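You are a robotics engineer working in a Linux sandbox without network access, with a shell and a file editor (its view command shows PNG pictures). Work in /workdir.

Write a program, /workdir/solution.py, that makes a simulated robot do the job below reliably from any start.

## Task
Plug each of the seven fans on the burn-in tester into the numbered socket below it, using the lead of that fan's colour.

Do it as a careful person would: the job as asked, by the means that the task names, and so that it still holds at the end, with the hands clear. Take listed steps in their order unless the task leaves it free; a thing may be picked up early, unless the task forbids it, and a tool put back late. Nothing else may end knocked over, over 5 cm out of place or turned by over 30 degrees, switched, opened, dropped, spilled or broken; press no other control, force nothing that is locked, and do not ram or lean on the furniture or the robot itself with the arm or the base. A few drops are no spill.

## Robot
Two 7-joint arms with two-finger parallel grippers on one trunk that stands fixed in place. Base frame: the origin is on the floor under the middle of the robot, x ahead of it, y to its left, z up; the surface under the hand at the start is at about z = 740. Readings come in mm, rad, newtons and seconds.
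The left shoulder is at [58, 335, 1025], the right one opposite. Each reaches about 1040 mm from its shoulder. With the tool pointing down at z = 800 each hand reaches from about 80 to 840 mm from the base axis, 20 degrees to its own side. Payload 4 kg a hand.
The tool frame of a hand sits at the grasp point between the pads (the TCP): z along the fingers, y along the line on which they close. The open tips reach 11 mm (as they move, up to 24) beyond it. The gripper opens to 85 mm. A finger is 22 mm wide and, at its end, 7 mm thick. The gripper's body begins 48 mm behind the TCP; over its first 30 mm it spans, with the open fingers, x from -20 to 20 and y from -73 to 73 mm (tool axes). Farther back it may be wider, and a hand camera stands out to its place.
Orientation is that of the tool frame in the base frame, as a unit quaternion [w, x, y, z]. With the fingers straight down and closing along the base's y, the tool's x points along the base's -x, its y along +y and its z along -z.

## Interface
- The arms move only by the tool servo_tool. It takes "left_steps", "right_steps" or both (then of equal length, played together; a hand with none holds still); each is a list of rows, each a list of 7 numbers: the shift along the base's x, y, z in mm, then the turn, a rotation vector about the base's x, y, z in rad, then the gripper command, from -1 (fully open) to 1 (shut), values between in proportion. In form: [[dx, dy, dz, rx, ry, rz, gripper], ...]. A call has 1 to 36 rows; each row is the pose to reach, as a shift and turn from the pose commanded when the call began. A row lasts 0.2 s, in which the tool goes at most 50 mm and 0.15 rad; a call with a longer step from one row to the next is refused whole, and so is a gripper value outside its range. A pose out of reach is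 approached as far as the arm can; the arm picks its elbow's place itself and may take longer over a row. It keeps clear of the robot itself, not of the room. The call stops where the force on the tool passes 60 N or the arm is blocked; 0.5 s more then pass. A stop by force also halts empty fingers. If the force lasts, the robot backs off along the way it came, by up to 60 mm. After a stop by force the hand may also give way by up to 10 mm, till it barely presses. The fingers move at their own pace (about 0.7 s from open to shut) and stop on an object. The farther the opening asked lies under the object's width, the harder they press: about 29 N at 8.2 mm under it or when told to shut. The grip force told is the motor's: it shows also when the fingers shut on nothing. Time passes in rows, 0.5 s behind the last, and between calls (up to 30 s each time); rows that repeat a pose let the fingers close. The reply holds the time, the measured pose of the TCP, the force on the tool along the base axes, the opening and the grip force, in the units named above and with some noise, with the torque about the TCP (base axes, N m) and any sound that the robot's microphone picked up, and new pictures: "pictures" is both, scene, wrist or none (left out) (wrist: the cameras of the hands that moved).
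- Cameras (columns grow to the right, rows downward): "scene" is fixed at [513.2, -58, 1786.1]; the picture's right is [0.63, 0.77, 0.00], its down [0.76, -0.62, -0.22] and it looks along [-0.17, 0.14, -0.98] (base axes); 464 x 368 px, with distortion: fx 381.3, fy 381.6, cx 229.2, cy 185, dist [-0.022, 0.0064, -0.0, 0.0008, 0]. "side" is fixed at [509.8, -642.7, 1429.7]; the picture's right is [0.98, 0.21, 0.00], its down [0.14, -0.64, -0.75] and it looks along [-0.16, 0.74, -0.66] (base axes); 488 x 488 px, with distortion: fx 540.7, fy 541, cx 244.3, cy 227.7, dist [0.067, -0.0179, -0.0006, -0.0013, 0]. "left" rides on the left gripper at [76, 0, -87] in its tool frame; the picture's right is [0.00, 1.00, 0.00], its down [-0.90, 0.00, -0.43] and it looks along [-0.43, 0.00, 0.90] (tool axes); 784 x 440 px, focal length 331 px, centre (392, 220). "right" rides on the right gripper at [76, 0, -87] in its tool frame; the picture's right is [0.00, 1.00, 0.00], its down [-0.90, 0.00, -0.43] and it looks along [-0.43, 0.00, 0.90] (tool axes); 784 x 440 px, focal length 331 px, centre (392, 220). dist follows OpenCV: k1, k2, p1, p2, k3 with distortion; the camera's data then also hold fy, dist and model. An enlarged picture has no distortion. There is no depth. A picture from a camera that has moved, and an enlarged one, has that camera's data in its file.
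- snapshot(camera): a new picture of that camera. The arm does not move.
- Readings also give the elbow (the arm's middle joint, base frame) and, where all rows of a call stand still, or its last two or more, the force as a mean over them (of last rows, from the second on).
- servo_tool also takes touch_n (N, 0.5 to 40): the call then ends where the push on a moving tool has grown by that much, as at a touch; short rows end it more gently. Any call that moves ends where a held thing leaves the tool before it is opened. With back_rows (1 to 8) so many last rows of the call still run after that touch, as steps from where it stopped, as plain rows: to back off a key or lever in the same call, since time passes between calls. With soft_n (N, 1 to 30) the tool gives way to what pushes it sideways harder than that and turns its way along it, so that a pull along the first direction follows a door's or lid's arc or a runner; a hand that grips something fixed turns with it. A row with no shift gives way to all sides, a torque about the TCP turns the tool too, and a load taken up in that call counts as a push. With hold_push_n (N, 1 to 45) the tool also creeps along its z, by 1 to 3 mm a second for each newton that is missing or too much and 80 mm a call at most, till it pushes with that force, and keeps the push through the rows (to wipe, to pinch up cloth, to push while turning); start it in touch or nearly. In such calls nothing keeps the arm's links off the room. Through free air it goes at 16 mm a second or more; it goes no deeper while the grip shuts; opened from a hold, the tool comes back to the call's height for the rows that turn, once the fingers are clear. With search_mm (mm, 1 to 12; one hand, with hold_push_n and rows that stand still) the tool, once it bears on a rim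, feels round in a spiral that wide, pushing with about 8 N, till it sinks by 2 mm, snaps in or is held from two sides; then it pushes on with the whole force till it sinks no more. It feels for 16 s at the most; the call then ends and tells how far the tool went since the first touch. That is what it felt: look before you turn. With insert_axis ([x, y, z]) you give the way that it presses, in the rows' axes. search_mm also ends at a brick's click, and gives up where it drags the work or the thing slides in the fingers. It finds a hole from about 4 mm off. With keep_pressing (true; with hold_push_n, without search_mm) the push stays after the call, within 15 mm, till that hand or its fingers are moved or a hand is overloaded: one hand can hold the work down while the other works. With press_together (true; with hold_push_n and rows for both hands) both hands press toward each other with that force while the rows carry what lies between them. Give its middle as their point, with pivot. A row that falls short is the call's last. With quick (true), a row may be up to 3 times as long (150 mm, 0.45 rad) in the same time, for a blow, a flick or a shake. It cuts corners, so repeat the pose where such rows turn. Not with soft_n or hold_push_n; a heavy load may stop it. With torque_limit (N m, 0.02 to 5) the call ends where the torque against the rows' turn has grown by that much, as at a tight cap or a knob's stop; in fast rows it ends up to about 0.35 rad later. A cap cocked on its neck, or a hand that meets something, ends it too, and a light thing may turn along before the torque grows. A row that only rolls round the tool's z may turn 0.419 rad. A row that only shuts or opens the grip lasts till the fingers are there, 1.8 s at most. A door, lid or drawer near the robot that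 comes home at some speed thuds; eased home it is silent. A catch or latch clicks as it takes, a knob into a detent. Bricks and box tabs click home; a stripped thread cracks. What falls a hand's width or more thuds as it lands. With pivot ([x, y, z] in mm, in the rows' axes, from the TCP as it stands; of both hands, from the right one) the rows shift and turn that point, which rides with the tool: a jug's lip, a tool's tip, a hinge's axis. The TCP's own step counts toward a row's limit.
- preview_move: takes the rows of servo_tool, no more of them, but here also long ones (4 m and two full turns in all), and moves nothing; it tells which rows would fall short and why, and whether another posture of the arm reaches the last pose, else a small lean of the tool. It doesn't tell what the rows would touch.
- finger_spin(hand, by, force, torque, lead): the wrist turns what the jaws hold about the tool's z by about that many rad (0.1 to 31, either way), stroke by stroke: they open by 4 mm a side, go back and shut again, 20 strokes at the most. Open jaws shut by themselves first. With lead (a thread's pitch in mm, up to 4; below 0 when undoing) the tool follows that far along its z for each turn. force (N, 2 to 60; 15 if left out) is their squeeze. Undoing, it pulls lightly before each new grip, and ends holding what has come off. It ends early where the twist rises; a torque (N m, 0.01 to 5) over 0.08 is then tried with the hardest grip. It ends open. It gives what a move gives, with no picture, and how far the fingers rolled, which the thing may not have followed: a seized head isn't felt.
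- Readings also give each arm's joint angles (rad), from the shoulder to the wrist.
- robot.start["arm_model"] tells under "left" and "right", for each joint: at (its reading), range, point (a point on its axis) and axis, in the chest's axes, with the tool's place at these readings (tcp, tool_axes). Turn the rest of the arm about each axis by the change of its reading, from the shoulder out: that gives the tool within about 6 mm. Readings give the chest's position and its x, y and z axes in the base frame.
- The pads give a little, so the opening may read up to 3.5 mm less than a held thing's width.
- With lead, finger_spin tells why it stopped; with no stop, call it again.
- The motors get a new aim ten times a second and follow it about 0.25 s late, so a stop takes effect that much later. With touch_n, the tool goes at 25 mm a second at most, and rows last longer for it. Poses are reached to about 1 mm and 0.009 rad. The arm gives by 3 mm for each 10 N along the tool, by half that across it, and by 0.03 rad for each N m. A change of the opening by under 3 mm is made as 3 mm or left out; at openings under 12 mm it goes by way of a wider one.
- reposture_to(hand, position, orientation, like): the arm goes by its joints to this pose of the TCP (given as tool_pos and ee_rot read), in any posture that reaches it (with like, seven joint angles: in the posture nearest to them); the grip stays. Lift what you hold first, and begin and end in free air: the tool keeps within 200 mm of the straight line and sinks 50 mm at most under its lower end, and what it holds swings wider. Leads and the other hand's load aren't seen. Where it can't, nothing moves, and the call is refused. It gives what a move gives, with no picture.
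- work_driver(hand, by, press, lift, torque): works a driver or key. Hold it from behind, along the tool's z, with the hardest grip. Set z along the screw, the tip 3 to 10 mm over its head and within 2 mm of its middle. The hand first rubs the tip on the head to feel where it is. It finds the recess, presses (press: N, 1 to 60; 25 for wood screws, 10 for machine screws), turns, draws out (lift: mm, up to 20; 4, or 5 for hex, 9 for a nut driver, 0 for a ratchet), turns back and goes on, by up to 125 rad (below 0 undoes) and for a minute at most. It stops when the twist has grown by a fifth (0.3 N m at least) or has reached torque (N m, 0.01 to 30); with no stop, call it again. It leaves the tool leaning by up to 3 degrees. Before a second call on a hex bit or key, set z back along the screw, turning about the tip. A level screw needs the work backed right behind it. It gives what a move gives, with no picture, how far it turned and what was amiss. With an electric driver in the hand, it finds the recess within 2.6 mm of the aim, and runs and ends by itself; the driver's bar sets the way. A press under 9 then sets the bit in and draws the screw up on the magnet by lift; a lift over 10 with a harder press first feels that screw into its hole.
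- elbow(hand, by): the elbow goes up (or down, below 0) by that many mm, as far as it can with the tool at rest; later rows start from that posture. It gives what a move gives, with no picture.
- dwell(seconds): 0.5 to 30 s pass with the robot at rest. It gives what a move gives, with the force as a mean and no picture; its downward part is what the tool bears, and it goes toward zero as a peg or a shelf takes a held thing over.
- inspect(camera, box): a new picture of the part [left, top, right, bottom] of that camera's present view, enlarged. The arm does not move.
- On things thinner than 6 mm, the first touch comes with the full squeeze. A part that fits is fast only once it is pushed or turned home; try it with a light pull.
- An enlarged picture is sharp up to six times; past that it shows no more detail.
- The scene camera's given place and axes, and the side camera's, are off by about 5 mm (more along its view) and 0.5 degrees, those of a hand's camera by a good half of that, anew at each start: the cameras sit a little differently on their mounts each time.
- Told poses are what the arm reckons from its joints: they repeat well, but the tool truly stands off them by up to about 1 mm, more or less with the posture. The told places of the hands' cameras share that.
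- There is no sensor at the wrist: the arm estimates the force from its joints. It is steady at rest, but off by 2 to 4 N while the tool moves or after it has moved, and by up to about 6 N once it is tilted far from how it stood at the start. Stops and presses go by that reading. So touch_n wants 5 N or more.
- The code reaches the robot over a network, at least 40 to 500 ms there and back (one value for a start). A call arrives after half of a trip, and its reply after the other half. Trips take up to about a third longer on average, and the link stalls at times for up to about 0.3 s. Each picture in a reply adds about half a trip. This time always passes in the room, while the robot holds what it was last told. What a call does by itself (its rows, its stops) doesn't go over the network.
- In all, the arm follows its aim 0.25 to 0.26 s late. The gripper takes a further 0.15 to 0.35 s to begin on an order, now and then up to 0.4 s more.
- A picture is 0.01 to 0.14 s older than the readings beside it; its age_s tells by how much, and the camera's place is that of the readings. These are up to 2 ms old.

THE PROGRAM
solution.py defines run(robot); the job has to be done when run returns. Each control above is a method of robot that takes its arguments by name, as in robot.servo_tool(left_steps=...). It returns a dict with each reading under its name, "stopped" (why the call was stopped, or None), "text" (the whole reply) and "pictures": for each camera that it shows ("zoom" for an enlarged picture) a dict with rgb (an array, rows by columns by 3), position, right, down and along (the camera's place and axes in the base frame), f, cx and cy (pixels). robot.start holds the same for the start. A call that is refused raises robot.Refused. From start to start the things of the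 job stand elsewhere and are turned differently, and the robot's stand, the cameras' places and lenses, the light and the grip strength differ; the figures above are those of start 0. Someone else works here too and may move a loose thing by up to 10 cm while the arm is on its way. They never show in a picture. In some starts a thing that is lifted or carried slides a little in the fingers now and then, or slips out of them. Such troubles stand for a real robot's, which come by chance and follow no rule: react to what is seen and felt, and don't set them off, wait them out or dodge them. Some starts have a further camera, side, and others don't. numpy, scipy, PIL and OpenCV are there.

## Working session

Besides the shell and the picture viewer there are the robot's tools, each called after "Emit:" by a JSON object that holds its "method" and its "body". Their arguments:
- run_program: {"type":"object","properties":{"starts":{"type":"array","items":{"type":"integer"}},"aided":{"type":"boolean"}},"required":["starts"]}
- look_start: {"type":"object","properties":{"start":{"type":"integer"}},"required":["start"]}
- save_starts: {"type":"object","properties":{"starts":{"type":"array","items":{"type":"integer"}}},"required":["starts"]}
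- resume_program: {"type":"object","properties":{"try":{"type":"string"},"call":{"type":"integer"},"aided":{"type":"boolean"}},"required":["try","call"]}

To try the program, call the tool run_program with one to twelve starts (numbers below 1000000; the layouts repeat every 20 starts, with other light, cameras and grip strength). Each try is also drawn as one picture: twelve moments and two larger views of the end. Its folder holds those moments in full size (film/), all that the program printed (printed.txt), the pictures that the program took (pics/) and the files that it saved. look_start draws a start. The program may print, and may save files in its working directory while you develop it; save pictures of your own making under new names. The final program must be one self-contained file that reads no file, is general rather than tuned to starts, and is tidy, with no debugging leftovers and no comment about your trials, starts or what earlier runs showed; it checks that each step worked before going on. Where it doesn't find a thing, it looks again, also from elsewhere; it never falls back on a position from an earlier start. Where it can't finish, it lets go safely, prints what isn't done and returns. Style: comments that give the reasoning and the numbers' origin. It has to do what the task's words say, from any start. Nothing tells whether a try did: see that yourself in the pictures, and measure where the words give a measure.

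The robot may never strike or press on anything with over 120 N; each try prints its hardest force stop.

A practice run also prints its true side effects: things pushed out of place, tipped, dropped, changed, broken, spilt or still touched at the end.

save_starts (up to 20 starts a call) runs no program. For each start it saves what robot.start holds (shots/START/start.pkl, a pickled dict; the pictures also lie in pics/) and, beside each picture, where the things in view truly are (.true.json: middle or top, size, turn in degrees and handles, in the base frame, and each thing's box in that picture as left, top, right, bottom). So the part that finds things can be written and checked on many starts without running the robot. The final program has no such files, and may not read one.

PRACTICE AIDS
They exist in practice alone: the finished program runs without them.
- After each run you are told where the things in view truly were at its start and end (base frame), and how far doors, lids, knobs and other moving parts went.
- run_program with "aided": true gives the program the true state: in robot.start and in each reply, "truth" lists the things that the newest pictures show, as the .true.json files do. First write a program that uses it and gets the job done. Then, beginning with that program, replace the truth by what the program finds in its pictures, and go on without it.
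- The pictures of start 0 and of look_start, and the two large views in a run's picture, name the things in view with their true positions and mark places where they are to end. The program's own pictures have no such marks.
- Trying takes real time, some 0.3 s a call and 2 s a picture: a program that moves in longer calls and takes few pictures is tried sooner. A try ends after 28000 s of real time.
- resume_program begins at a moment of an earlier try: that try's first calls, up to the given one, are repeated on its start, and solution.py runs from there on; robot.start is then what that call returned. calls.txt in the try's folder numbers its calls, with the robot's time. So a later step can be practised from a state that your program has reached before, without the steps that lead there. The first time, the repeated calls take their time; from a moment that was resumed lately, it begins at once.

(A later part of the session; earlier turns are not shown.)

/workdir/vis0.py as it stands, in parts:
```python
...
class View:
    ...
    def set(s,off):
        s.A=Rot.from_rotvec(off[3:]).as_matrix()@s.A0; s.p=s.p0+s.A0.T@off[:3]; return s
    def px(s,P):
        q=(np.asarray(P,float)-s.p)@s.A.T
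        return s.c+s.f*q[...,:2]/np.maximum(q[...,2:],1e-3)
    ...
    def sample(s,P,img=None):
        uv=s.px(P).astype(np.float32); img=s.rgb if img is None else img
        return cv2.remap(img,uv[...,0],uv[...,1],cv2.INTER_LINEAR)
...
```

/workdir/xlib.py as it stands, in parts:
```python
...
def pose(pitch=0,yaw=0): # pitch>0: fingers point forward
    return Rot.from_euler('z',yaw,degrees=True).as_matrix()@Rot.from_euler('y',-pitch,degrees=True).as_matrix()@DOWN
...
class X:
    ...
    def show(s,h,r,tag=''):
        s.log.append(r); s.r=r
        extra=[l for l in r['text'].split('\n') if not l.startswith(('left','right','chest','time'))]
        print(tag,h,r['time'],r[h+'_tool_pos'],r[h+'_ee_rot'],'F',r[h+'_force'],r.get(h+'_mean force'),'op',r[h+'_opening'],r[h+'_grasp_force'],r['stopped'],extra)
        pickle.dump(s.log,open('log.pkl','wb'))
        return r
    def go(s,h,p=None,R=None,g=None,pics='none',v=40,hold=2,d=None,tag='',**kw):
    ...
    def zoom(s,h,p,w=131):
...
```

Emit:
{"method": "run_program", "body": {"starts": [0,2,4,9]}}

```text
start 0: the program ran to its end; ended at 70 s after 39 calls; force stops 0; side effects: none; picture: runs/007_start0/film.png
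truly, at the start (base frame, mm): test lead middle [360.0, 316.0, 742.0]; wide plug middle [433.0, 346.0, 744.0], turned -83.0 degrees; small plug middle [437.0, 306.0, 744.0], turned -83.0 degrees; test lead middle [369.0, 179.0, 742.0]; wide plug middle [439.0, 215.0, 744.0], turned -78.0 degrees; small plug middle [447.0, 176.0, 744.0], turned -78.0 degrees; test lead middle [358.0, 111.0, 742.0]; wide plug middle [436.0, 128.0, 744.0], turned -92.0 degrees; small plug middle [434.0, 88.0, 744.0], turned -92.0 degrees; test lead middle [342.0, 20.0, 742.0]; wide plug middle [416.0, 48.0, 744.0], turned -84.0 degrees; small plug middle [420.0, 9.0, 744.0], turned -84.0 degrees; test lead middle [316.0, -73.0, 742.0]; wide plug middle [386.0, -36.0, 744.0], turned -77.0 degrees; small plug middle [395.0, -75.0, 744.0], turned -77.0 degrees; test lead middle [340.0, -140.0, 742.0]
truly, at the end (base frame, mm): test lead middle [360.0, 316.0, 742.0]; wide plug middle [433.0, 346.0, 744.0], turned -83.0 degrees; small plug middle [437.0, 306.0, 744.0], turned -83.0 degrees; test lead middle [369.0, 179.0, 742.0]; wide plug middle [439.0, 215.0, 744.0], turned -78.0 degrees; small plug middle [447.0, 176.0, 744.0], turned -78.0 degrees; test lead middle [358.0, 111.0, 742.0]; wide plug middle [436.0, 128.0, 744.0], turned -92.0 degrees; small plug middle [434.0, 88.0, 744.0], turned -92.0 degrees; test lead middle [342.0, 20.0, 742.0]; wide plug middle [416.0, 48.0, 744.0], turned -84.0 degrees; small plug middle [420.0, 9.0, 744.0], turned -84.0 degrees; test lead middle [316.0, -73.0, 742.0]; wide plug middle [386.0, -36.0, 744.0], turned -77.0 degrees; small plug middle [395.0, -75.0, 744.0], turned -77.0 degrees; test lead middle [340.0, -140.0, 742.0]
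02, 0.976, 0.0] F [-0.1, 0.2, -1.2] [-0.05, 0.31, -1.23] op 85.3 0.1 None []
 left 22.6 [423.9, 152.6, 829.5] [0.001, 0.217, 0.976, 0.001] F [-0.9, 0.7, 0.9] [-0.87, 0.9, 0.86] op 85.3 0.0 None []
 left 25.2 [424.5, 151.7, 830.8] [-0.002, -0.131, 0.991, 0.0] F [-0.9, -0.4, -0.5] [-0.89, -0.35, -0.7] op 85.3 0.1 None []
 left 27.5 [434.2, 152.0, 799.5] [0.173, 0.001, 0.985, 0.001] F [0.1, 1.2, -1.2] [0.2, 1.25, -1.17] op 85.3 0.1 None []
 left 30.1 [454.0, 112.6, 880.2] [0.176, 0.001, 0.984, -0.001] F [0.3, 0.3, 0.0] [0.19, 0.37, 0.44] op 85.3 0.0 None []
 left 32.2 [434.5, 111.5, 799.6] [0.001, -0.003, 1.0, 0.0] F [0.6, 0.9, -1.0] [0.51, 0.62, -1.1] op 30.4 0.0 None []
 left 34.4 [383.7, 192.5, 860.1] [-0.001, 0.001, 1.0, 0.002] F [-0.1, 0.1, -0.8] [-0.65, 0.25, -0.38] op 85.3 0.0 None []
 left 37.4 [330.1, 399.7, 1039.8] [-0.001, 0.001, 1.0, -0.003] F [-0.2, -0.5, -0.1] [-0.65, 0.08, 0.41] op 85.3 0.2 None []
 right 40.5 [424.5, -87.9, 899.6] [-0.001, 0.001, 1.0, 0.001] F [0.7, -0.6, 0.4] [0.81, -0.12, 0.19] op 85.3 0.1 None []
 right 42.5 [423.8, -88.4, 810.4] [0.0, 0.001, 1.0, 0.001] F [0.1, 0.2, -0.6] [0.2, 0.28, -1.06] op 85.3 0.1 None []
 right 44.2 [364.7, -128.0, 819.9] [-0.001, -0.004, 1.0, 0.001] F [0.8, 0.4, -0.3] [0.53, 0.26, -0.33] op 85.3 0.1 None []
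 right 46.3 [473.9, -27.1, 860.2] [-0.002, 0.001, 1.0, -0.001] F [-0.3, 1.0, -1.5] [-0.12, 1.12, -1.32] op 85.3 0.1 None []
 right 48.1 [504.5, -88.7, 859.8] [0.003, 0.001, 1.0, 0.001] F [0.1, 0.8, -1.6] [0.15, 0.53, -1.49] op 85.3 0.1 None []
 right 50.3 [424.5, -87.4, 860.3] [0.219, -0.001, 0.976, 0.0] F [0.1, 1.0, -1.5] [0.1, 0.72, -1.21] op 85.3 0.0 None []
 right 52.9 [424.2, -88.2, 829.6] [0.0, -0.216, 0.977, -0.002] F [0.0, 0.7, -1.3] [-0.05, 0.56, -1.08] op 85.3 0.1 None []
 right 55.4 [424.1, -87.8, 830.3] [0.0, 0.131, 0.991, 0.002] F [0.7, 0.9, -1.0] [0.62, 0.94, -0.96] op 85.3 0.0 None []
 right 57.5 [434.5, -87.8, 800.0] [0.172, 0.001, 0.985, -0.003] F [0.0, 0.8, -0.6] [0.36, 0.53, -0.56] op 85.3 0.0 None []
 right 60.0 [454.1, -47.8, 879.7] [0.174, -0.002, 0.985, 0.001] F [0.4, 0.4, -1.6] [0.31, 0.51, -1.35] op 85.3 0.0 None []
 right 62.2 [434.4, -48.1, 800.3] [-0.001, 0.003, 1.0, 0.001] F [0.5, 1.2, -1.1] [0.46, 1.12, -1.29] op 30.4 0.0 None []
 right 64.4 [384.0, -127.4, 859.3] [0.001, -0.003, 1.0, 0.001] F [0.3, 0.5, -0.5] [0.03, 0.2, -0.3] op 85.3 0.0 None []
 right 69.8 [330.3, -400.9, 1040.5] [0.0, 0.001, 1.0, -0.002] F [0.6, 1.0, -0.8] [0.47, 0.46, -0.63] op 85.3 0.1 None []

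start 2: the program ran to its end; ended at 68 s after 39 calls; force stops 0; side effects: none; picture: runs/007_start2/film.png
truly, at the start (base frame, mm): test lead middle [493.0, 320.0, 742.0]; wide plug middle [572.0, 328.0, 744.0], turned -100.0 degrees; small plug middle [565.0, 288.0, 744.0], turned -100.0 degrees; test lead middle [498.0, 198.0, 742.0]; wide plug middle [574.0, 216.0, 744.0], turned -92.0 degrees; small plug middle [573.0, 176.0, 744.0], turned -92.0 degrees; test lead middle [527.0, 119.0, 742.0]; wide plug middle [603.0, 144.0, 744.0], turned -87.0 degrees; small plug middle [605.0, 104.0, 744.0], turned -87.0 degrees; test lead middle [511.0, 66.0, 742.0]; wide plug middle [590.0, 66.0, 744.0], turned -105.0 degrees; small plug middle [580.0, 27.0, 744.0], turned -105.0 degrees; test lead middle [450.0, -63.0, 742.0]; wide plug middle [525.0, -38.0, 744.0], turned -86.0 degrees; small plug middle [527.0, -78.0, 744.0], turned -86.0 degrees; test lead middle [511.0, -108.0, 742.0]
truly, at the end (base frame, mm): test lead middle [493.0, 320.0, 742.0]; wide plug middle [572.0, 328.0, 744.0], turned -100.0 degrees; small plug middle [565.0, 288.0, 744.0], turned -100.0 degrees; test lead middle [498.0, 198.0, 742.0]; wide plug middle [574.0, 216.0, 744.0], turned -92.0 degrees; small plug middle [573.0, 176.0, 744.0], turned -92.0 degrees; test lead middle [527.0, 119.0, 742.0]; wide plug middle [603.0, 144.0, 744.0], turned -87.0 degrees; small plug middle [605.0, 104.0, 744.0], turned -87.0 degrees; test lead middle [511.0, 66.0, 742.0]; wide plug middle [590.0, 66.0, 744.0], turned -105.0 degrees; small plug middle [580.0, 27.0, 744.0], turned -105.0 degrees; test lead middle [450.0, -63.0, 742.0]; wide plug middle [525.0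, -38.0, 744.0], turned -86.0 degrees; small plug middle [527.0, -78.0, 744.0], turned -86.0 degrees; test lead middle [511.0, -108.0, 742.0]
, 145.5, 860.6] [0.215, -0.001, 0.977, 0.003] F [1.9, -0.2, 0.3] [1.96, 0.16, 0.13] op 85.1 0.0 None []
 left 21.8 [573.4, 146.6, 830.1] [0.001, 0.217, 0.976, -0.002] F [1.0, -0.6, 0.3] [1.14, -0.54, 0.46] op 85.1 0.0 None []
 left 24.4 [574.9, 145.6, 829.1] [0.002, -0.127, 0.992, -0.001] F [0.6, -0.9, 1.3] [0.65, -0.9, 1.34] op 85.1 0.1 None []
 left 26.5 [584.2, 146.4, 800.4] [0.169, -0.003, 0.986, 0.002] F [0.7, -0.4, 1.0] [0.79, -0.27, 0.87] op 85.1 0.1 None []
 left 28.9 [603.1, 105.6, 880.2] [0.176, 0.001, 0.984, -0.001] F [0.6, 1.4, 1.6] [0.62, 1.18, 1.64] op 85.1 0.0 None []
 left 31.1 [584.0, 105.8, 799.6] [0.0, -0.002, 1.0, -0.002] F [2.2, 0.3, -0.1] [2.11, 0.53, -0.01] op 30.4 0.2 None []
 left 33.2 [534.2, 186.0, 860.4] [0.001, 0.001, 1.0, 0.003] F [1.7, 1.0, 0.4] [1.52, 0.79, 0.55] op 85.1 0.1 None []
 left 36.8 [330.9, 400.7, 1040.1] [0.0, 0.001, 1.0, 0.001] F [0.3, -1.0, -0.7] [0.44, -1.04, -0.35] op 85.1 0.0 None []
 right 40.2 [573.3, -94.4, 900.3] [0.001, 0.0, 1.0, 0.001] F [-0.1, 0.7, -1.7] [0.28, 1.5, -1.76] op 85.1 0.1 None []
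 right 42.2 [574.2, -94.8, 809.4] [-0.001, 0.0, 1.0, 0.0] F [1.2, 0.8, -0.5] [1.39, 0.95, -1.22] op 85.1 0.2 None []
 right 43.9 [514.2, -133.3, 820.2] [-0.001, 0.0, 1.0, 0.0] F [1.0, 1.7, -2.3] [0.76, 1.65, -2.08] op 85.1 0.0 None []
 right 46.0 [623.9, -34.2, 860.5] [-0.001, 0.0, 1.0, 0.0] F [-0.4, 2.2, 0.1] [0.01, 2.36, 0.02] op 85.1 0.0 None []
 right 47.8 [654.1, -93.6, 860.0] [0.0, 0.0, 1.0, -0.002] F [-1.3, 0.8, -1.6] [-0.51, 0.69, -1.62] op 85.1 0.0 None []
 right 50.0 [574.3, -94.5, 859.7] [0.219, 0.0, 0.976, 0.002] F [-1.0, -0.2, -1.7] [-0.86, -0.03, -1.96] op 85.1 0.0 None []
 right 52.6 [573.6, -93.7, 830.5] [-0.001, -0.217, 0.976, 0.001] F [1.4, 1.4, -1.1] [1.21, 1.26, -0.91] op 85.1 0.1 None []
 right 55.1 [574.0, -93.8, 829.5] [-0.001, 0.132, 0.991, -0.002] F [0.7, 1.8, -1.5] [0.68, 1.53, -1.6] op 85.1 0.0 None []
 right 57.2 [583.9, -94.1, 800.4] [0.174, 0.002, 0.985, 0.0] F [1.4, 1.4, -3.1] [1.96, 1.2, -2.93] op 85.1 0.1 None []
 right 59.7 [603.9, -54.3, 879.7] [0.173, -0.002, 0.985, 0.001] F [1.2, 0.8, -3.0] [0.65, 1.05, -2.29] op 85.1 0.1 None []
 right 61.9 [584.2, -54.2, 800.3] [0.001, 0.0, 1.0, -0.001] F [0.3, 1.3, -2.6] [0.27, 1.22, -2.49] op 30.1 0.1 None []
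 right 64.0 [533.8, -134.2, 859.6] [0.0, -0.001, 1.0, 0.0] F [2.4, 1.5, -1.2] [1.65, 0.65, -1.45] op 85.1 0.0 None []
 right 68.2 [330.7, -399.6, 1040.4] [0.0, 0.0, 1.0, 0.0] F [0.6, 1.3, -3.6] [0.02, 0.98, -2.57] op 85.1 0.1 None []

start 4: the program ran to its end; ended at 74 s after 39 calls; force stops 0; side effects: none; picture: runs/007_start4/film.png
truly, at the start (base frame, mm): test lead middle [322.0, 401.0, 742.0]; wide plug middle [401.0, 396.0, 744.0], turned -109.0 degrees; small plug middle [387.0, 358.0, 744.0], turned -109.0 degrees; test lead middle [283.0, 247.0, 742.0]; wide plug middle [361.0, 261.0, 744.0], turned -95.0 degrees; small plug middle [357.0, 221.0, 744.0], turned -95.0 degrees; test lead middle [319.0, 170.0, 742.0]; wide plug middle [397.0, 185.0, 744.0], turned -93.0 degrees; small plug middle [394.0, 146.0, 744.0], turned -93.0 degrees; test lead middle [317.0, 50.0, 742.0]; wide plug middle [377.0, 95.0, 744.0], turned -60.0 degrees; small plug middle [397.0, 60.0, 744.0], turned -60.0 degrees; test lead middle [290.0, -5.0, 743.0]; wide plug middle [363.0, 14.0, 744.0], turned -85.0 degrees; small plug middle [366.0, -26.0, 744.0], turned -85.0 degrees; test lead middle [222.0, -41.0, 742.0]
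truly, at the end (base frame, mm): test lead middle [322.0, 401.0, 742.0]; wide plug middle [401.0, 396.0, 744.0], turned -109.0 degrees; small plug middle [387.0, 358.0, 744.0], turned -109.0 degrees; test lead middle [283.0, 247.0, 742.0]; wide plug middle [361.0, 261.0, 744.0], turned -95.0 degrees; small plug middle [357.0, 221.0, 744.0], turned -95.0 degrees; test lead middle [319.0, 170.0, 742.0]; wide plug middle [397.0, 185.0, 744.0], turned -93.0 degrees; small plug middle [394.0, 146.0, 744.0], turned -93.0 degrees; test lead middle [317.0, 50.0, 742.0]; wide plug middle [377.0, 95.0, 744.0], turned -60.0 degrees; small plug middle [397.0, 60.0, 744.0], turned -60.0 degrees; test lead middle [290.0, -5.0, 743.0]; wide plug middle [363.0, 14.0, 744.0], turned -85.0 degrees; small plug middle [366.0, -26.0, 744.0], turned -85.0 degrees; test lead middle [222.0, -41.0, 742.0]
, 0.001] F [-1.2, -2.0, 1.1] [-1.47, -1.53, 0.76] op 85.0 0.0 None []
 left 25.2 [376.1, 200.4, 830.4] [-0.001, 0.216, 0.976, 0.0] F [-1.9, -1.9, -0.5] [-2.01, -2.11, -0.59] op 85.0 0.1 None []
 left 27.9 [377.0, 200.3, 830.0] [0.002, -0.131, 0.991, 0.0] F [-1.5, -2.0, -2.0] [-1.66, -1.92, -2.16] op 85.0 0.0 None []
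 left 30.3 [386.7, 200.7, 799.8] [0.173, 0.001, 0.985, 0.0] F [-0.6, -2.8, -1.0] [-0.36, -2.87, -1.23] op 85.0 0.0 None []
 left 33.1 [406.9, 160.6, 880.0] [0.173, 0.001, 0.985, 0.0] F [-1.6, 0.4, -2.9] [-1.46, 0.16, -2.44] op 85.0 0.0 None []
 left 35.6 [386.6, 160.3, 800.0] [0.0, -0.001, 1.0, 0.002] F [-1.8, -1.3, -0.7] [-1.57, -1.23, -0.83] op 30.0 0.0 None []
 left 38.2 [336.4, 241.0, 859.8] [0.001, -0.001, 1.0, 0.0] F [-1.5, -1.6, -0.5] [-1.47, -1.48, 0.25] op 85.0 0.1 None []
 left 40.8 [330.3, 399.8, 1040.0] [0.0, -0.001, 1.0, -0.002] F [-0.8, -1.9, 0.0] [-1.32, -1.15, 0.51] op 85.0 0.0 None []
 right 43.9 [376.6, -39.9, 900.2] [0.001, 0.0, 1.0, 0.0] F [-0.7, -1.0, 1.1] [-0.21, -0.5, 0.92] op 85.0 0.1 None []
 right 46.0 [376.9, -39.2, 809.6] [-0.002, 0.0, 1.0, -0.001] F [-0.8, 0.2, 1.2] [-0.77, 0.38, 0.85] op 85.0 0.1 None []
 right 47.9 [316.4, -79.1, 820.3] [-0.002, 0.0, 1.0, -0.002] F [0.9, 0.0, 1.6] [0.17, -0.44, 1.55] op 85.0 0.1 None []
 right 50.1 [426.6, 20.2, 860.2] [0.003, 0.0, 1.0, 0.001] F [0.4, -0.3, -0.1] [0.5, 0.06, 0.28] op 85.0 0.1 None []
 right 52.0 [456.9, -39.4, 860.1] [-0.002, 0.001, 1.0, 0.002] F [0.8, -0.8, -0.5] [0.54, -0.66, -0.19] op 85.0 0.1 None []
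 right 54.2 [376.9, -38.9, 860.1] [0.216, 0.002, 0.976, -0.001] F [-0.9, 0.0, -1.3] [-0.6, -0.34, -0.77] op 85.0 0.1 None []
 right 56.9 [377.0, -39.7, 829.8] [0.001, -0.217, 0.976, 0.002] F [-0.3, 0.2, 0.2] [-0.24, 0.05, 0.16] op 85.0 0.0 None []
 right 59.6 [376.8, -39.5, 829.9] [-0.002, 0.13, 0.992, 0.001] F [0.3, -0.4, 0.7] [0.27, -0.41, 0.7] op 85.0 0.0 None []
 right 61.9 [385.9, -39.4, 799.5] [0.174, 0.001, 0.985, -0.003] F [0.9, 0.0, 0.4] [0.81, -0.13, 0.49] op 85.0 0.1 None []
 right 64.6 [407.0, 0.8, 880.7] [0.175, 0.0, 0.985, -0.001] F [-1.1, -0.6, -0.5] [-0.96, -0.75, -0.06] op 85.0 0.1 None []
 right 67.1 [386.9, 0.6, 800.4] [-0.001, -0.003, 1.0, 0.004] F [1.0, -0.9, 0.5] [0.63, -0.34, 0.14] op 30.0 0.1 None []
 right 69.6 [336.1, -79.5, 858.9] [0.0, 0.002, 1.0, -0.003] F [0.6, -0.1, 1.2] [-0.11, -0.57, 1.61] op 84.6 0.1 None []
 right 73.4 [330.4, -400.3, 1040.2] [0.001, 0.001, 1.0, 0.001] F [-0.1, -1.7, 0.8] [-0.26, -2.21, 1.24] op 84.6 0.1 None []

start 9: the program ran to its end; ended at 74 s after 39 calls; force stops 0; side effects: none; picture: runs/007_start9/film.png
truly, at the start (base frame, mm): test lead middle [379.0, 298.0, 742.0]; wide plug middle [445.0, 345.0, 744.0], turned -69.0 degrees; small plug middle [455.0, 305.0, 744.0], turned -69.0 degrees; test lead middle [348.0, 245.0, 743.0]; wide plug middle [426.0, 241.0, 745.0], turned -108.0 degrees; small plug middle [415.0, 207.0, 744.0], turned -104.0 degrees; test lead middle [442.0, 200.0, 742.0]; wide plug middle [495.0, 262.0, 744.0], turned -81.0 degrees; small plug middle [501.0, 222.0, 744.0], turned -81.0 degrees; test lead middle [394.0, 79.0, 742.0]; wide plug middle [471.0, 96.0, 744.0], turned -93.0 degrees; small plug middle [469.0, 56.0, 744.0], turned -93.0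 degrees; test lead middle [421.0, -2.0, 742.0]; wide plug middle [499.0, 13.0, 744.0], turned -94.0 degrees; small plug middle [496.0, -27.0, 744.0], turned -93.0 degrees; test lead middle [355.0, -73.0, 742.0]
truly, at the end (base frame, mm): test lead middle [379.0, 298.0, 742.0]; wide plug middle [445.0, 345.0, 744.0], turned -69.0 degrees; small plug middle [455.0, 305.0, 744.0], turned -69.0 degrees; test lead middle [348.0, 245.0, 743.0]; wide plug middle [426.0, 241.0, 745.0], turned -108.0 degrees; small plug middle [415.0, 207.0, 744.0], turned -104.0 degrees; test lead middle [442.0, 200.0, 742.0]; wide plug middle [495.0, 262.0, 744.0], turned -81.0 degrees; small plug middle [501.0, 222.0, 744.0], turned -81.0 degrees; test lead middle [394.0, 79.0, 742.0]; wide plug middle [471.0, 96.0, 744.0], turned -93.0 degrees; small plug middle [469.0, 56.0, 744.0], turned -93.0 degrees; test lead middle [421.0, -2.0, 742.0]; wide plug middle [499.0, 13.0, 744.0], turned -94.0 degrees; small plug middle [496.0, -27.0, 744.0], turned -93.0 degrees; test lead middle [355.0, -73.0, 742.0]
 [474.8, 203.4, 860.1] [0.216, -0.002, 0.976, 0.001] F [1.7, 2.8, 0.6] [1.92, 2.83, 0.37] op 85.2 0.0 None []
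 left 23.5 [474.2, 204.3, 829.6] [0.002, 0.218, 0.976, -0.001] F [2.7, 4.3, 3.7] [2.37, 3.98, 4.29] op 85.2 0.1 None []
 left 26.2 [475.2, 204.0, 830.7] [0.0, -0.131, 0.991, -0.001] F [0.3, 4.0, 0.8] [0.59, 4.0, 0.86] op 85.2 0.0 None []
 left 28.6 [484.6, 203.2, 799.7] [0.172, -0.001, 0.985, 0.002] F [1.8, 3.0, 0.4] [2.36, 3.33, 0.01] op 85.2 0.0 None []
 left 31.5 [504.5, 163.6, 879.6] [0.174, -0.002, 0.985, -0.002] F [2.0, 2.3, -2.2] [1.97, 2.35, -1.64] op 85.2 0.0 None []
 left 33.9 [485.0, 163.8, 800.1] [0.001, 0.003, 1.0, 0.0] F [2.4, 2.3, 2.0] [2.13, 2.57, 2.1] op 29.6 0.1 None []
 left 36.3 [434.6, 244.1, 860.0] [-0.003, -0.001, 1.0, 0.0] F [0.8, 1.8, 1.1] [0.61, 2.37, 1.44] op 85.2 0.1 None []
 left 39.4 [330.2, 399.7, 1040.4] [0.001, -0.001, 1.0, 0.0] F [2.9, 2.1, 0.8] [2.21, 2.46, 1.72] op 85.2 0.1 None []
 right 42.8 [474.9, -36.3, 899.3] [-0.002, 0.002, 1.0, 0.0] F [0.3, 0.2, 1.9] [0.55, 0.45, 1.82] op 85.2 0.1 None []
 right 44.9 [474.6, -36.8, 810.6] [0.001, -0.003, 1.0, -0.001] F [-1.2, 0.4, 3.0] [-0.97, 0.48, 2.6] op 85.2 0.1 None []
 right 46.8 [414.8, -76.3, 820.0] [-0.001, 0.002, 1.0, 0.003] F [1.3, 0.4, 2.0] [1.0, -0.08, 2.06] op 85.2 0.0 None []
 right 49.1 [524.4, 24.0, 859.3] [0.0, -0.002, 1.0, -0.004] F [-1.0, -0.9, 2.6] [-0.72, -0.68, 2.93] op 85.2 0.1 None []
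 right 50.9 [554.7, -36.2, 860.9] [-0.001, 0.002, 1.0, 0.001] F [0.3, 0.6, 2.1] [0.35, 0.16, 2.07] op 85.2 0.0 None []
 right 53.2 [475.1, -36.2, 859.7] [0.217, -0.003, 0.976, 0.002] F [1.1, -1.0, 0.9] [1.11, -1.14, 1.08] op 85.2 0.0 None []
 right 55.9 [474.7, -36.4, 830.4] [0.001, -0.213, 0.977, -0.004] F [0.5, -0.3, 3.1] [0.44, -0.15, 3.28] op 85.2 0.0 None []
 right 58.6 [474.6, -36.0, 829.8] [0.0, 0.129, 0.992, 0.004] F [-0.7, -0.4, 3.0] [-0.67, -0.33, 3.02] op 85.2 0.0 None []
 right 60.8 [484.9, -36.9, 799.8] [0.175, 0.001, 0.985, -0.003] F [0.1, 1.1, 0.5] [0.28, 1.14, 0.53] op 85.2 0.1 None []
 right 63.7 [504.0, 4.1, 879.9] [0.172, 0.0, 0.985, -0.002] F [1.0, -1.7, 1.9] [0.9, -1.55, 2.09] op 85.2 0.1 None []
 right 66.2 [485.0, 3.6, 800.0] [0.002, 0.0, 1.0, 0.004] F [0.7, -0.1, 1.5] [0.55, 0.08, 1.47] op 29.6 0.1 None []
 right 68.6 [434.5, -76.0, 860.2] [-0.002, 0.0, 1.0, -0.001] F [1.8, -0.3, 2.2] [1.17, -0.68, 2.49] op 85.2 0.1 None []
 right 73.5 [330.5, -400.7, 1040.1] [0.002, 0.0, 1.0, 0.001] F [0.1, -0.5, 1.2] [-0.46, -0.78, 2.03] op 85.2 0.0 None []
```

```bash
cd /workdir; head -3 runs/007_start*/printed.txt | grep -v "F \["; python3 - <<'EOF'
from vis0 import *
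import pickle
rows=[]
for s in (0,2,4,9):
    l=pickle.load(open(f'runs/007_start{s}/log.pkl','rb'))
    ps=[p for r in l for k,p in r.get('pictures',{}).items()]
    print(len(ps))
    idx=[0,3,5,13,15]
    rows.append(np.vstack([cv2.resize(ps[i]['rgb'],(480,270),interpolation=cv2.INTER_AREA) for i in idx]))
cv2.imwrite('v/m.png',np.hstack(rows)[...,::-1])
EOF
```

```text
==> runs/007_start0/printed.txt <==
0.5880029 484.27985836692125 32.13840610602747 -0.5

==> runs/007_start2/printed.txt <==
0.31243047 634.0 26.0 0.0

==> runs/007_start4/printed.txt <==
0.5794035 436.70055976376295 80.55545211702963 -0.5

==> runs/007_start9/printed.txt <==
0.5638188 534.7317343660452 83.70009933044568 -0.5
34
34
34
34
```

View /workdir/v/m.png

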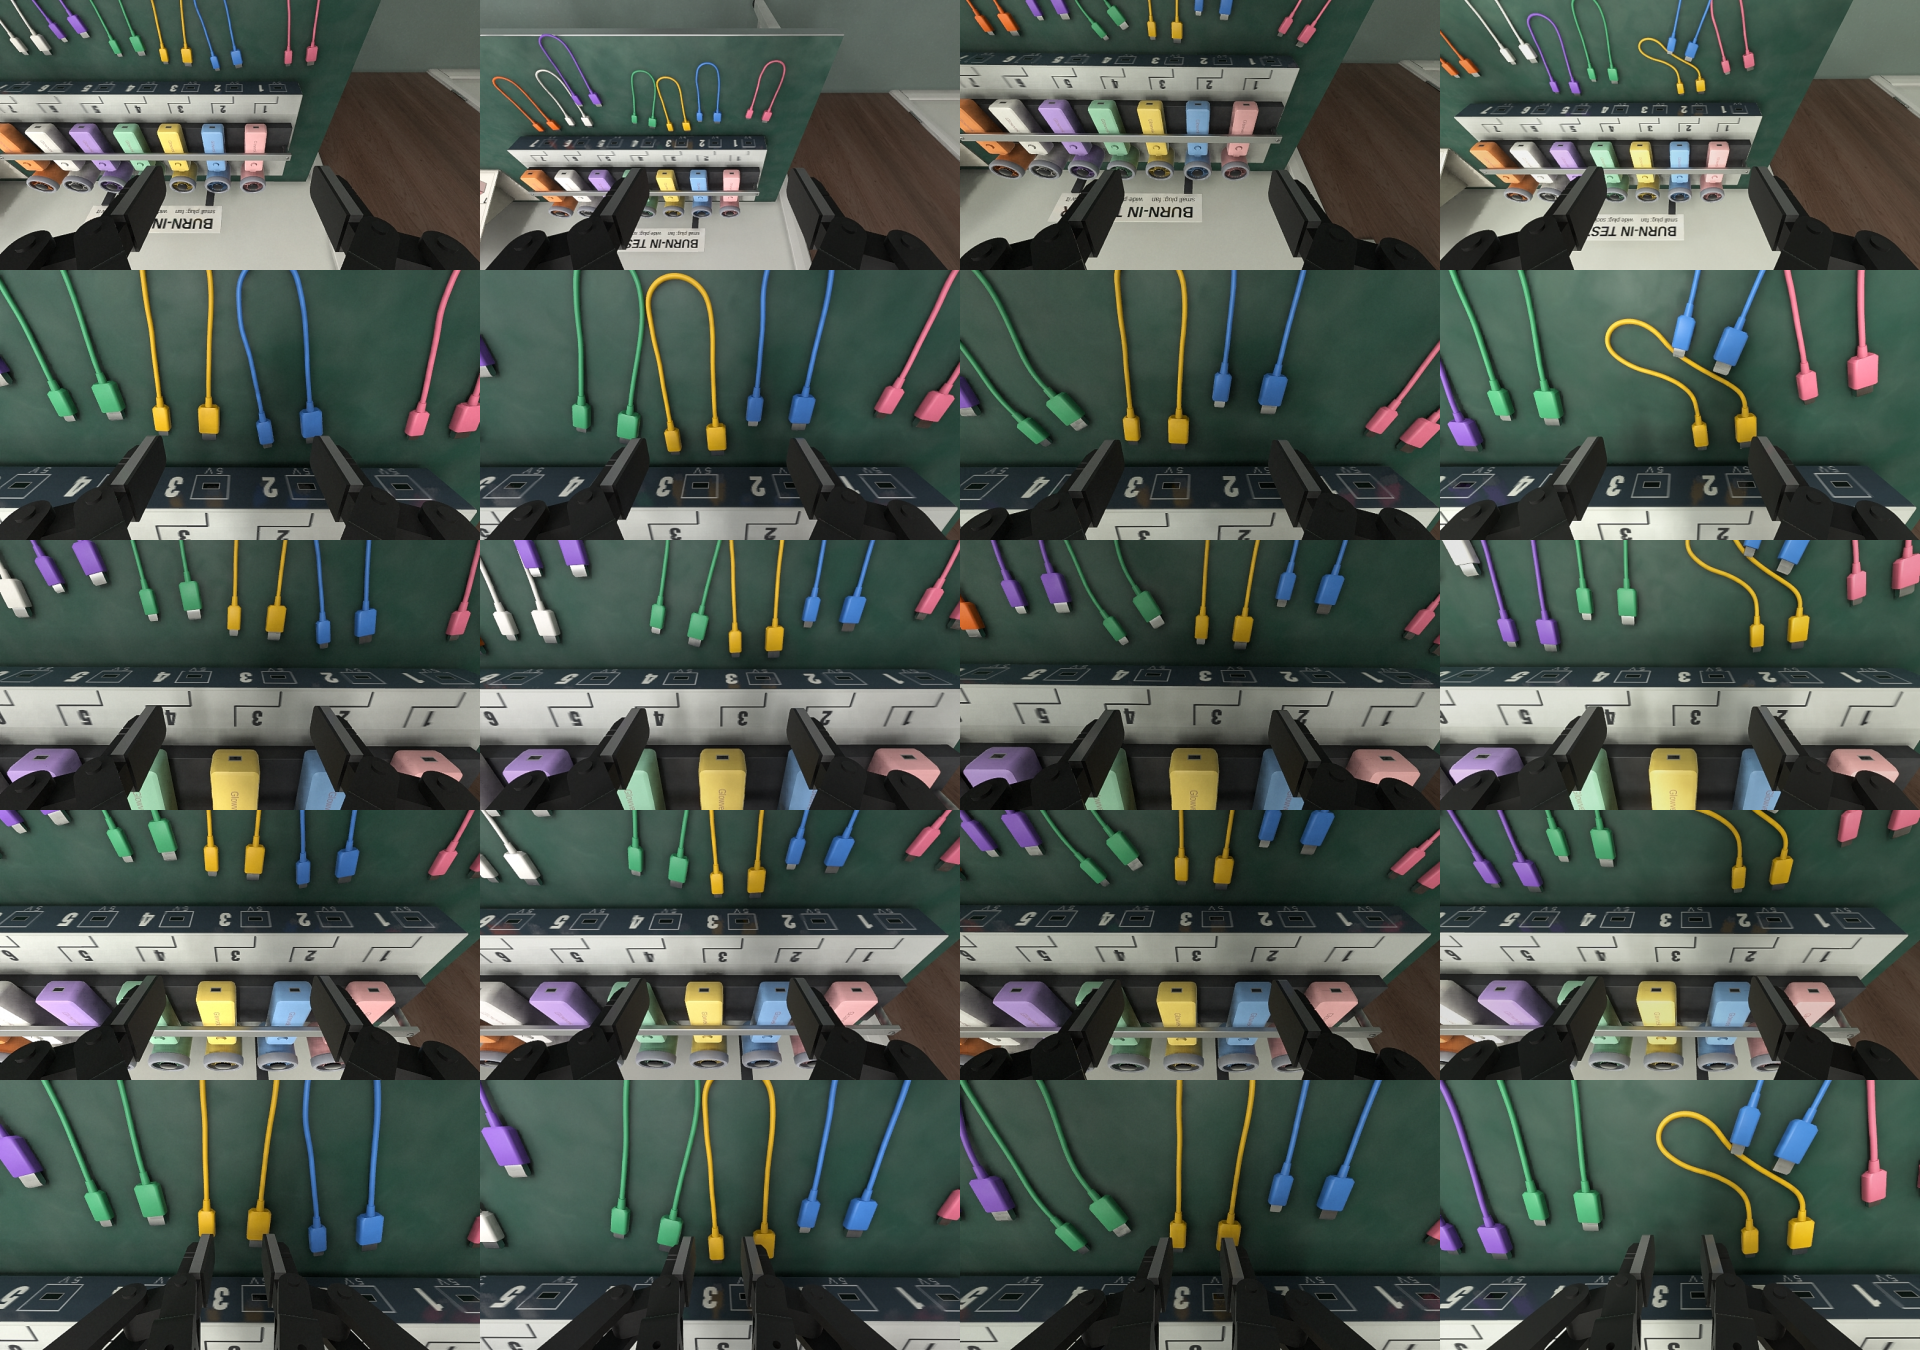

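```bash
cd /workdir; cat > ba0.py <<'EOF'
from vis0 import *
import pickle,sys
from scipy.optimize import least_squares
def box(Y,Z,w,h,res): return np.clip((w/2-abs(Y))/res+.5,0,1)*np.clip((h/2-abs(Z))/res+.5,0,1)
def tmpl(kind,res):
    hw,hh=(18,14.5) if kind=='s' else (8,6)
    Z,Y=np.meshgrid(np.arange(-hh,hh+res/2,res),np.arange(-hw,hw+res/2,res),indexing='ij')
    b=lambda w,h: box(Y,Z,w,h,res)
    if kind=='s': t=b(30,26)-b(27.8,23.8)+b(14.8,6.7)-1.3*b(13.6,5.5)
    else: t=-b(9.4,4.2)
    return t.astype(np.float32),hw,hh
def find(v,P,kind,rad=5,res=.25):
    t,hw,hh=tmpl(kind,res)
    zs=np.arange(-hh-rad,hh+rad+res/2,res); ys=np.arange(-hw-rad,hw+rad+res/2,res)
    Z,Y=np.meshgrid(zs,ys,indexing='ij'); G=np.dstack([0*Y,Y,Z])+P
    uv=v.px(P)
    if not(10<uv[0]<774 and 10<uv[1]<430): return None
    g=v.sample(G,v.rgb.astype(np.float32).mean(2))
    sy=np.linalg.norm(v.px(P+[0,1,0])-uv); sz=abs((v.px(P+[0,0,1])-uv)[1])
    t=cv2.GaussianBlur(t,(0,0),sigmaX=.7/sy/res,sigmaY=.7/sz/res)
    m=cv2.matchTemplate(g,t,cv2.TM_CCOEFF_NORMED); i,j=np.unravel_index(m.argmax(),m.shape)
    if not(0<i<m.shape[0]-1 and 0<j<m.shape[1]-1): return None
    par=lambda a,b,c:.5*(a-c)/(a-2*b+c)
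    d=np.array([0,(j+par(*m[i,j-1:j+2]))*res-rad,(i+par(*m[i-1:i+2,j]))*res-rad])
    return v.px(P+d),m[i,j],d
def load(s):
    l=pickle.load(open(f'runs/007_start{s}/log.pkl','rb'))
    ps=[p for r in l for k,p in r.get('pictures',{}).items()]
    hand=[0,1]+[0]*16+[1]*16
    return [View(p) for p in ps],hand
if __name__=='__main__':
  out={}
  for s,(X0,Y0) in {0:(485,30),2:(635,26),4:(436,80),9:(535,84)}.items():
    vs,hand=load(s)
    L=np.array([[X0,Y0+260-80*i,770.5] for i in range(7)]+[[X0+45,Y0+220-80*i,824] for i in range(7)],float)
    off=np.zeros((2,6))
    for it,rad in enumerate((7,3)):
        obs=[]
        for k,v in enumerate(vs):
            if k<2: continue
            v.set(off[hand[k]])
            for n in range(14):
                r=find(v,L[n],'sp'[n>6],rad)
                if r and r[1]>(.7 if n<7 else .8): obs.append((k,n,r[0],r[1]))
        K=len(vs)
        def un(x): return x[:42].reshape(14,3),x[42:54].reshape(2,6),x[54:].reshape(K,6)
        def res(x):
            Lm,o,e=un(x)
            for k,v in enumerate(vs): v.set(o[hand[k]]+e[k])
            r=[(vs[k].px(Lm[n])-uv)/(.15 if vs[k].f<400 else .4) for k,n,uv,_ in obs]
            return np.concatenate(r+[(o/[3,3,3,.006,.006,.006]).ravel(),(e/[.3,.3,.3,.0007,.0007,.0007]).ravel(),(Lm-L).ravel()/10])
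        R=least_squares(res,np.concatenate([L.ravel(),off.ravel(),np.zeros(K*6)]),loss='soft_l1',x_scale='jac',max_nfev=25)
        L,off,e=un(R.x)
    np.set_printoptions(precision=2,suppress=True,linewidth=150)
    rr=R.fun[:2*len(obs)]
    print(s,len(obs),'rms',np.sqrt(np.mean(rr**2)),np.median(abs(rr)),'scores',np.percentile([o[3] for o in obs if o[1]<7],[10,50,90]),np.percentile([o[3] for o in obs if o[1]>6],[10,50,90]))
    print(L[3]); print((L-L[3]).T); print(off*[1,1,1,57.3,57.3,57.3]); print('e',e.std(0)*[1,1,1,57.3,57.3,57.3])
    out[s]=(L,off,e)
  pickle.dump(out,open('ba0.pkl','wb'))
EOF
time python3 ba0.py
```

```text
0 106 rms 3.2302179230117583 0.5891529439526266 scores [0.75 0.82 0.87] [0.9  0.93 0.95]
[484.02  47.74 771.18]
[[   1.17    0.66    0.9     0.     -0.92    0.46    0.74   49.87   48.78   49.01   47.5    45.91   49.24   48.48]
 [ 241.99  160.72   79.84    0.    -79.16 -157.18 -236.21  200.49  120.     39.83  -39.87 -117.39 -196.53 -274.64]
 [  -0.5    -0.3    -0.76    0.      0.88   -1.     -1.55   52.78   53.23   52.69   52.45   53.86   50.51   50.55]]
[[ 0.09 -0.02  1.18 -0.02 -0.08 -0.06]
 [-0.13  1.98 -3.54  0.24 -0.04  0.02]]
e [0.39 0.38 0.51 0.03 0.02 0.06]
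2 99 rms 2.050867513709745 0.48306737998965826 scores [0.74 0.84 0.89] [0.9  0.94 0.96]
[634.87  48.11 770.14]
[[   0.53    0.18   -0.04    0.     -0.23    0.02   -0.29   48.05   48.17   47.98   45.48   45.74   46.16   45.95]
 [ 237.64  158.55   79.45    0.    -79.67 -160.01 -240.55  196.37  118.58   39.74  -41.62 -119.83 -199.11 -277.67]
 [   0.16    0.25    0.31    0.      0.11   -0.71   -0.35   53.1    52.74   52.92   54.17   54.13   54.19   54.31]]
[[-0.25 -0.18 -0.32 -0.03  0.01 -0.14]
 [ 0.08  0.43 -0.58  0.18 -0.05 -0.35]]
e [0.23 0.31 0.3  0.03 0.03 0.03]
4 108 rms 1.6852584777900315 0.5091685979718363 scores [0.74 0.82 0.87] [0.9  0.94 0.95]
[434.55  97.51 771.55]
[[   1.89    1.1     0.6     0.      0.42    0.56    0.79   51.08   50.54   49.71   48.69   47.59   48.66   46.69]
 [ 241.67  160.67   80.13    0.    -79.31 -158.52 -237.84  200.38  120.11   39.82  -40.02 -119.01 -197.83 -274.54]
 [  -1.17   -0.67   -0.43    0.     -0.43   -0.87   -1.4    51.74   51.64   51.86   52.31   52.87   51.56   52.43]]
[[ 0.16 -0.28  1.66 -0.12 -0.1  -0.02]
 [ 0.03  0.08 -1.53  0.09 -0.06 -0.06]]
e [0.35 0.27 0.35 0.01 0.02 0.06]
9 108 rms 0.5075033494648246 0.24591726973672698 scores [0.76 0.83 0.89] [0.91 0.94 0.96]
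[533.31 100.74 771.09]
[[  -0.02   -0.22   -0.03    0.      0.01    0.31    0.19   49.39   49.52   49.34   49.4    49.44   49.3    49.16]
 [ 240.04  159.82   79.77    0.    -79.97 -159.82 -239.94  199.61  119.65   39.7   -40.18 -119.91 -199.85 -279.61]
 [   0.69    0.73    0.19    0.     -0.27   -0.96   -1.13   52.83   52.48   52.31   52.05   51.67   51.5    51.32]]
[[ 1.87 -0.19 -0.17 -0.07  0.09 -0.14]
 [ 0.01  1.13  2.11  0.16  0.13  0.09]]
e [0.21 0.21 0.16 0.01 0.01 0.02]
real	0m40.610s
user	0m56.334s
sys	0m0.144s
```

```bash
cd /workdir; cat > ba1.py <<'EOF'
from ba0 import *
np.set_printoptions(precision=2,suppress=True,linewidth=150)
def gn(res,x,it=8,eps=None):
    for _ in range(it):
        r=res(x); J=np.array([(res(x+1e-5*e)-r)/1e-5 for e in np.eye(len(x))]).T
        w=1/np.sqrt(1+(r/2)**2)
        x=x-np.linalg.lstsq(J*w[:,None],r*w,rcond=None)[0]
    return x,res(x)
old=pickle.load(open('ba0.pkl','rb')); out={}
def marks(t,dx,dz): return np.array([[0,240-80*i,0] for i in range(7)]+[[dx,200-80*i,dz] for i in range(7)],float)+t
for s in old:
    vs,hand=load(s); L,off,e=old[s]
    for h in (0,1):
        ks=[k for k in range(2,len(vs)) if hand[k]==h]
        x=np.concatenate([L[3],[49.4,52],off[h],np.zeros(6*len(ks))])
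        for it in range(2):
            M=marks(x[:3],*x[3:5]); obs={}
            for i,k in enumerate(ks):
                vs[k].set(x[5:11]+x[11+6*i:17+6*i])
                o=[(n,find(vs[k],M[n],'sp'[n>6],4)) for n in range(14)]
                o=[(n,r[0]) for n,r in o if r and r[1]>(.7 if n<7 else .8)]
                obs[k]=([n for n,_ in o],np.array([u for _,u in o]).reshape(-1,2))
            def res(x):
                M=marks(x[:3],*x[3:5]); r=[]
                for i,k in enumerate(ks):
                    v=vs[k].set(x[5:11]+x[11+6*i:17+6*i]); r.append(((v.px(M[obs[k][0]])-obs[k][1])/(.1 if v.f<400 else .4)).ravel())
                return np.concatenate(r+[x[5:11]/[3,3,3,.006,.006,.006],(x[11:].reshape(-1,6)/[.3,.3,.3,.001,.001,.001]).ravel()])
            x,r=gn(res,x,4)
        n=sum(len(o[0]) for o in obs.values()); E=x[11:].reshape(-1,6)
        print(s,h,n,'rms',np.sqrt(np.mean(r[:2*n]**2)).round(2),x[:5],x[5:11]*[1,1,1,57.3,57.3,57.3],E.std(0)*[1,1,1,57.3,57.3,57.3])
        out[s,h]=(x,ks)
pickle.dump(out,open('ba1.pkl','wb'))
EOF
time python3 ba1.py; python3 - <<'EOF'
from ba0 import *
out=pickle.load(open('ba1.pkl','rb'))
ims=[]
for s,h in [(9,0),(0,1)]:
    vs,hand=load(s); x,ks=out[s,h]
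    for i,k in enumerate(ks): vs[k].set(x[5:11]+x[11+6*i:17+6*i])
    row=[]
    for i,P in [(9,[0,160 if h==0 else -80,0]),(12,[x[3],40 if h==0 else -120,x[4]])]:
        Z,Y=np.meshgrid(np.arange(25,-35,-.1),np.arange(25,-25,-.1),indexing='ij')
        im=vs[ks[i]].sample(np.dstack([0*Y,Y,Z])+x[:3]+P).copy()
        for a in range(0,600,50): im[a,:8]=255,0,0
        for a in range(0,500,50): im[:8,a]=255,0,0
        row.append(im)
    ims+=row
cv2.imwrite('v/m.png',np.hstack(ims)[...,::-1])
EOF
```

```text
0 0 56 rms 0.82 [485.7   49.15 770.68  49.54  52.09] [ 1.42  2.17  3.75 -0.33 -0.02  0.08] [0.16 0.11 0.08 0.02 0.02 0.02]
0 1 59 rms 0.73 [483.74  51.31 770.32  49.67  52.02] [ 1.17  0.63 -7.35  0.32  0.03  0.14] [0.08 0.09 0.13 0.01 0.01 0.02]
2 0 63 rms 0.96 [634.99  49.26 771.02  49.7   51.99] [ 0.58 -0.6  -2.68  0.07 -0.19 -0.01] [0.11 0.06 0.12 0.01 0.02 0.01]
2 1 57 rms 1.21 [634.43  50.58 771.45  49.56  52.15] [ 1.13  1.52 -1.25  0.27 -0.42 -0.3 ] [0.09 0.08 0.13 0.01 0.02 0.02]
4 0 60 rms 0.82 [435.26  99.36 771.13  49.72  51.96] [ 0.95 -0.14  3.11 -0.1  -0.32  0.2 ] [0.11 0.09 0.06 0.01 0.02 0.01]
4 1 61 rms 1.6 [434.64  98.95 770.92  49.59  52.11] [ 1.16 -0.03 -3.96 -0.04  0.2  -0.  ] [0.09 0.06 0.11 0.02 0.01 0.01]
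9 0 60 rms 0.92 [534.67  99.66 770.68  49.7   52.  ] [ 1.92  1.35  0.97 -0.3   0.36 -0.07] [0.08 0.07 0.07 0.02 0.02 0.02]
9 1 58 rms 0.91 [533.42  99.95 770.35  49.61  52.08] [-0.58  1.85  2.05 -0.05  0.25  0.22] [0.15 0.06 0.11 0.01 0.02 0.01]
real	0m10.270s
user	0m13.192s
sys	0m0.068s
```

View /workdir/v/m.png

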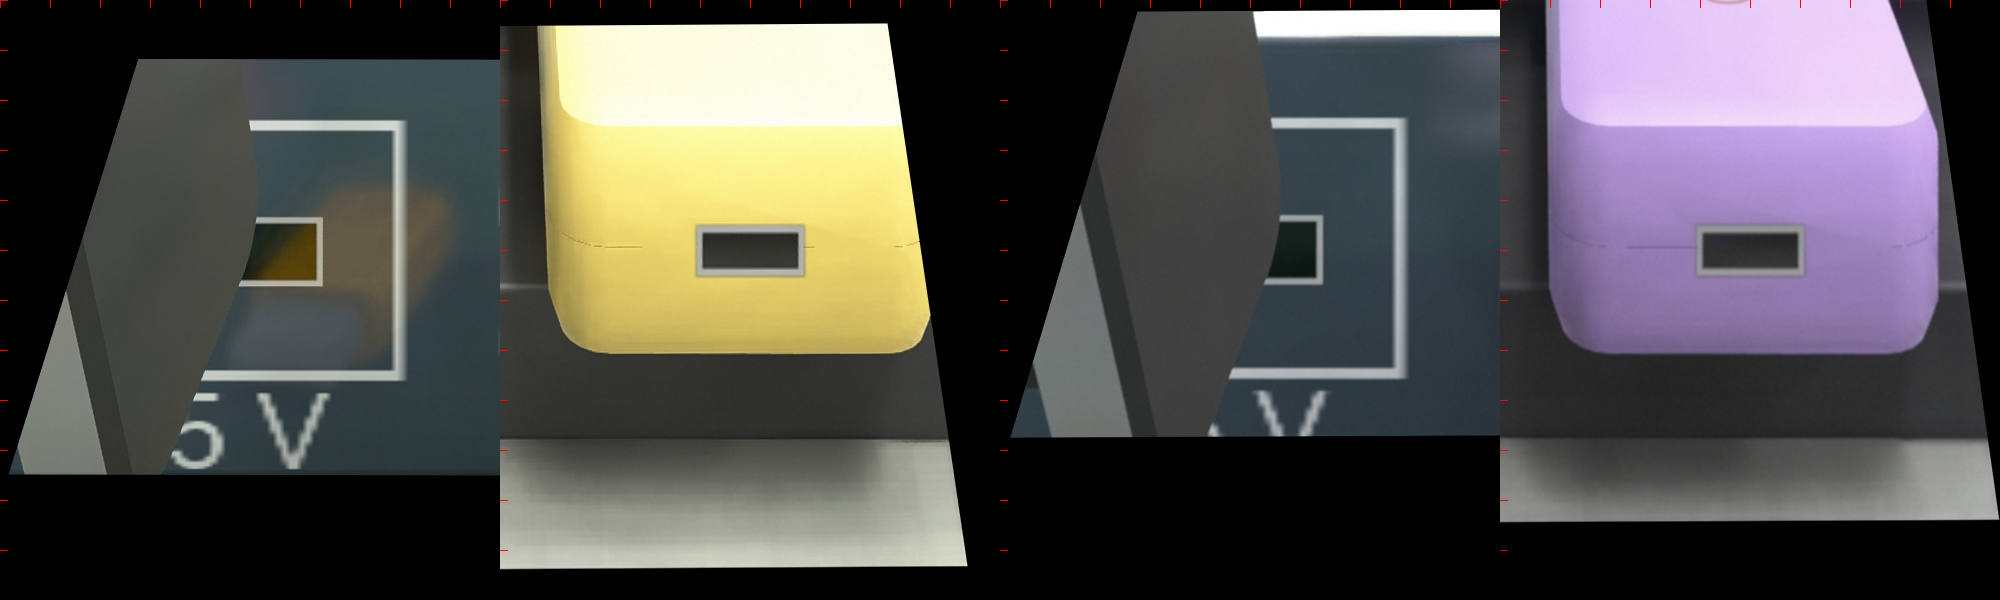

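```bash
cd /workdir; sed -i "s/        print(tag,h,r\['time'\]/        print(file=open('trace.txt','a'),*(tag,h,r['time']/; s/r\['stopped'\],extra)/r['stopped'],extra))/" xlib.py; grep -n "print" xlib.py; cat xlib.py > solution.py; cat >> solution.py <<'EOF'
def run(robot):
    x=X(robot); L='left'
    x.go('right',[300,-420,1040],pose(0))
    x.go(L,[450,108,850],pose(0))
    x.go(L,[490,108,835],pose(-10),hold=3,pics='wrist')
    x.zoom(L,[436,128,745],150); x.zoom(L,[434,88,745],150)
    x.go(L,[400,108,790],pose(0),hold=3,pics='wrist')
    x.zoom(L,[436,128,745]); x.zoom(L,[434,88,745])
    x.go(L,[400,80,900],pose(0,90))
    x.go(L,[400,95,830],pose(30,90),hold=3,pics='wrist')
    x.zoom(L,[436,128,745]); x.zoom(L,[434,88,745])
    x.go(L,[400,-55,900],pose(0,90))
    x.go(L,[400,-55,900],pose(0,175))
    x.go(L,[380,-55,850],pose(30,175),hold=3,pics='wrist')
    x.zoom(L,[400,-33,745]); x.zoom(L,[408,-72,745])
EOF
```

```text
13:        print(file=open('trace.txt','a'),*(tag,h,r['time'],r[h+'_tool_pos'],r[h+'_ee_rot'],'F',r[h+'_force'],r.get(h+'_mean force'),'op',r[h+'_opening'],r[h+'_grasp_force'],r['stopped'],extra))
```

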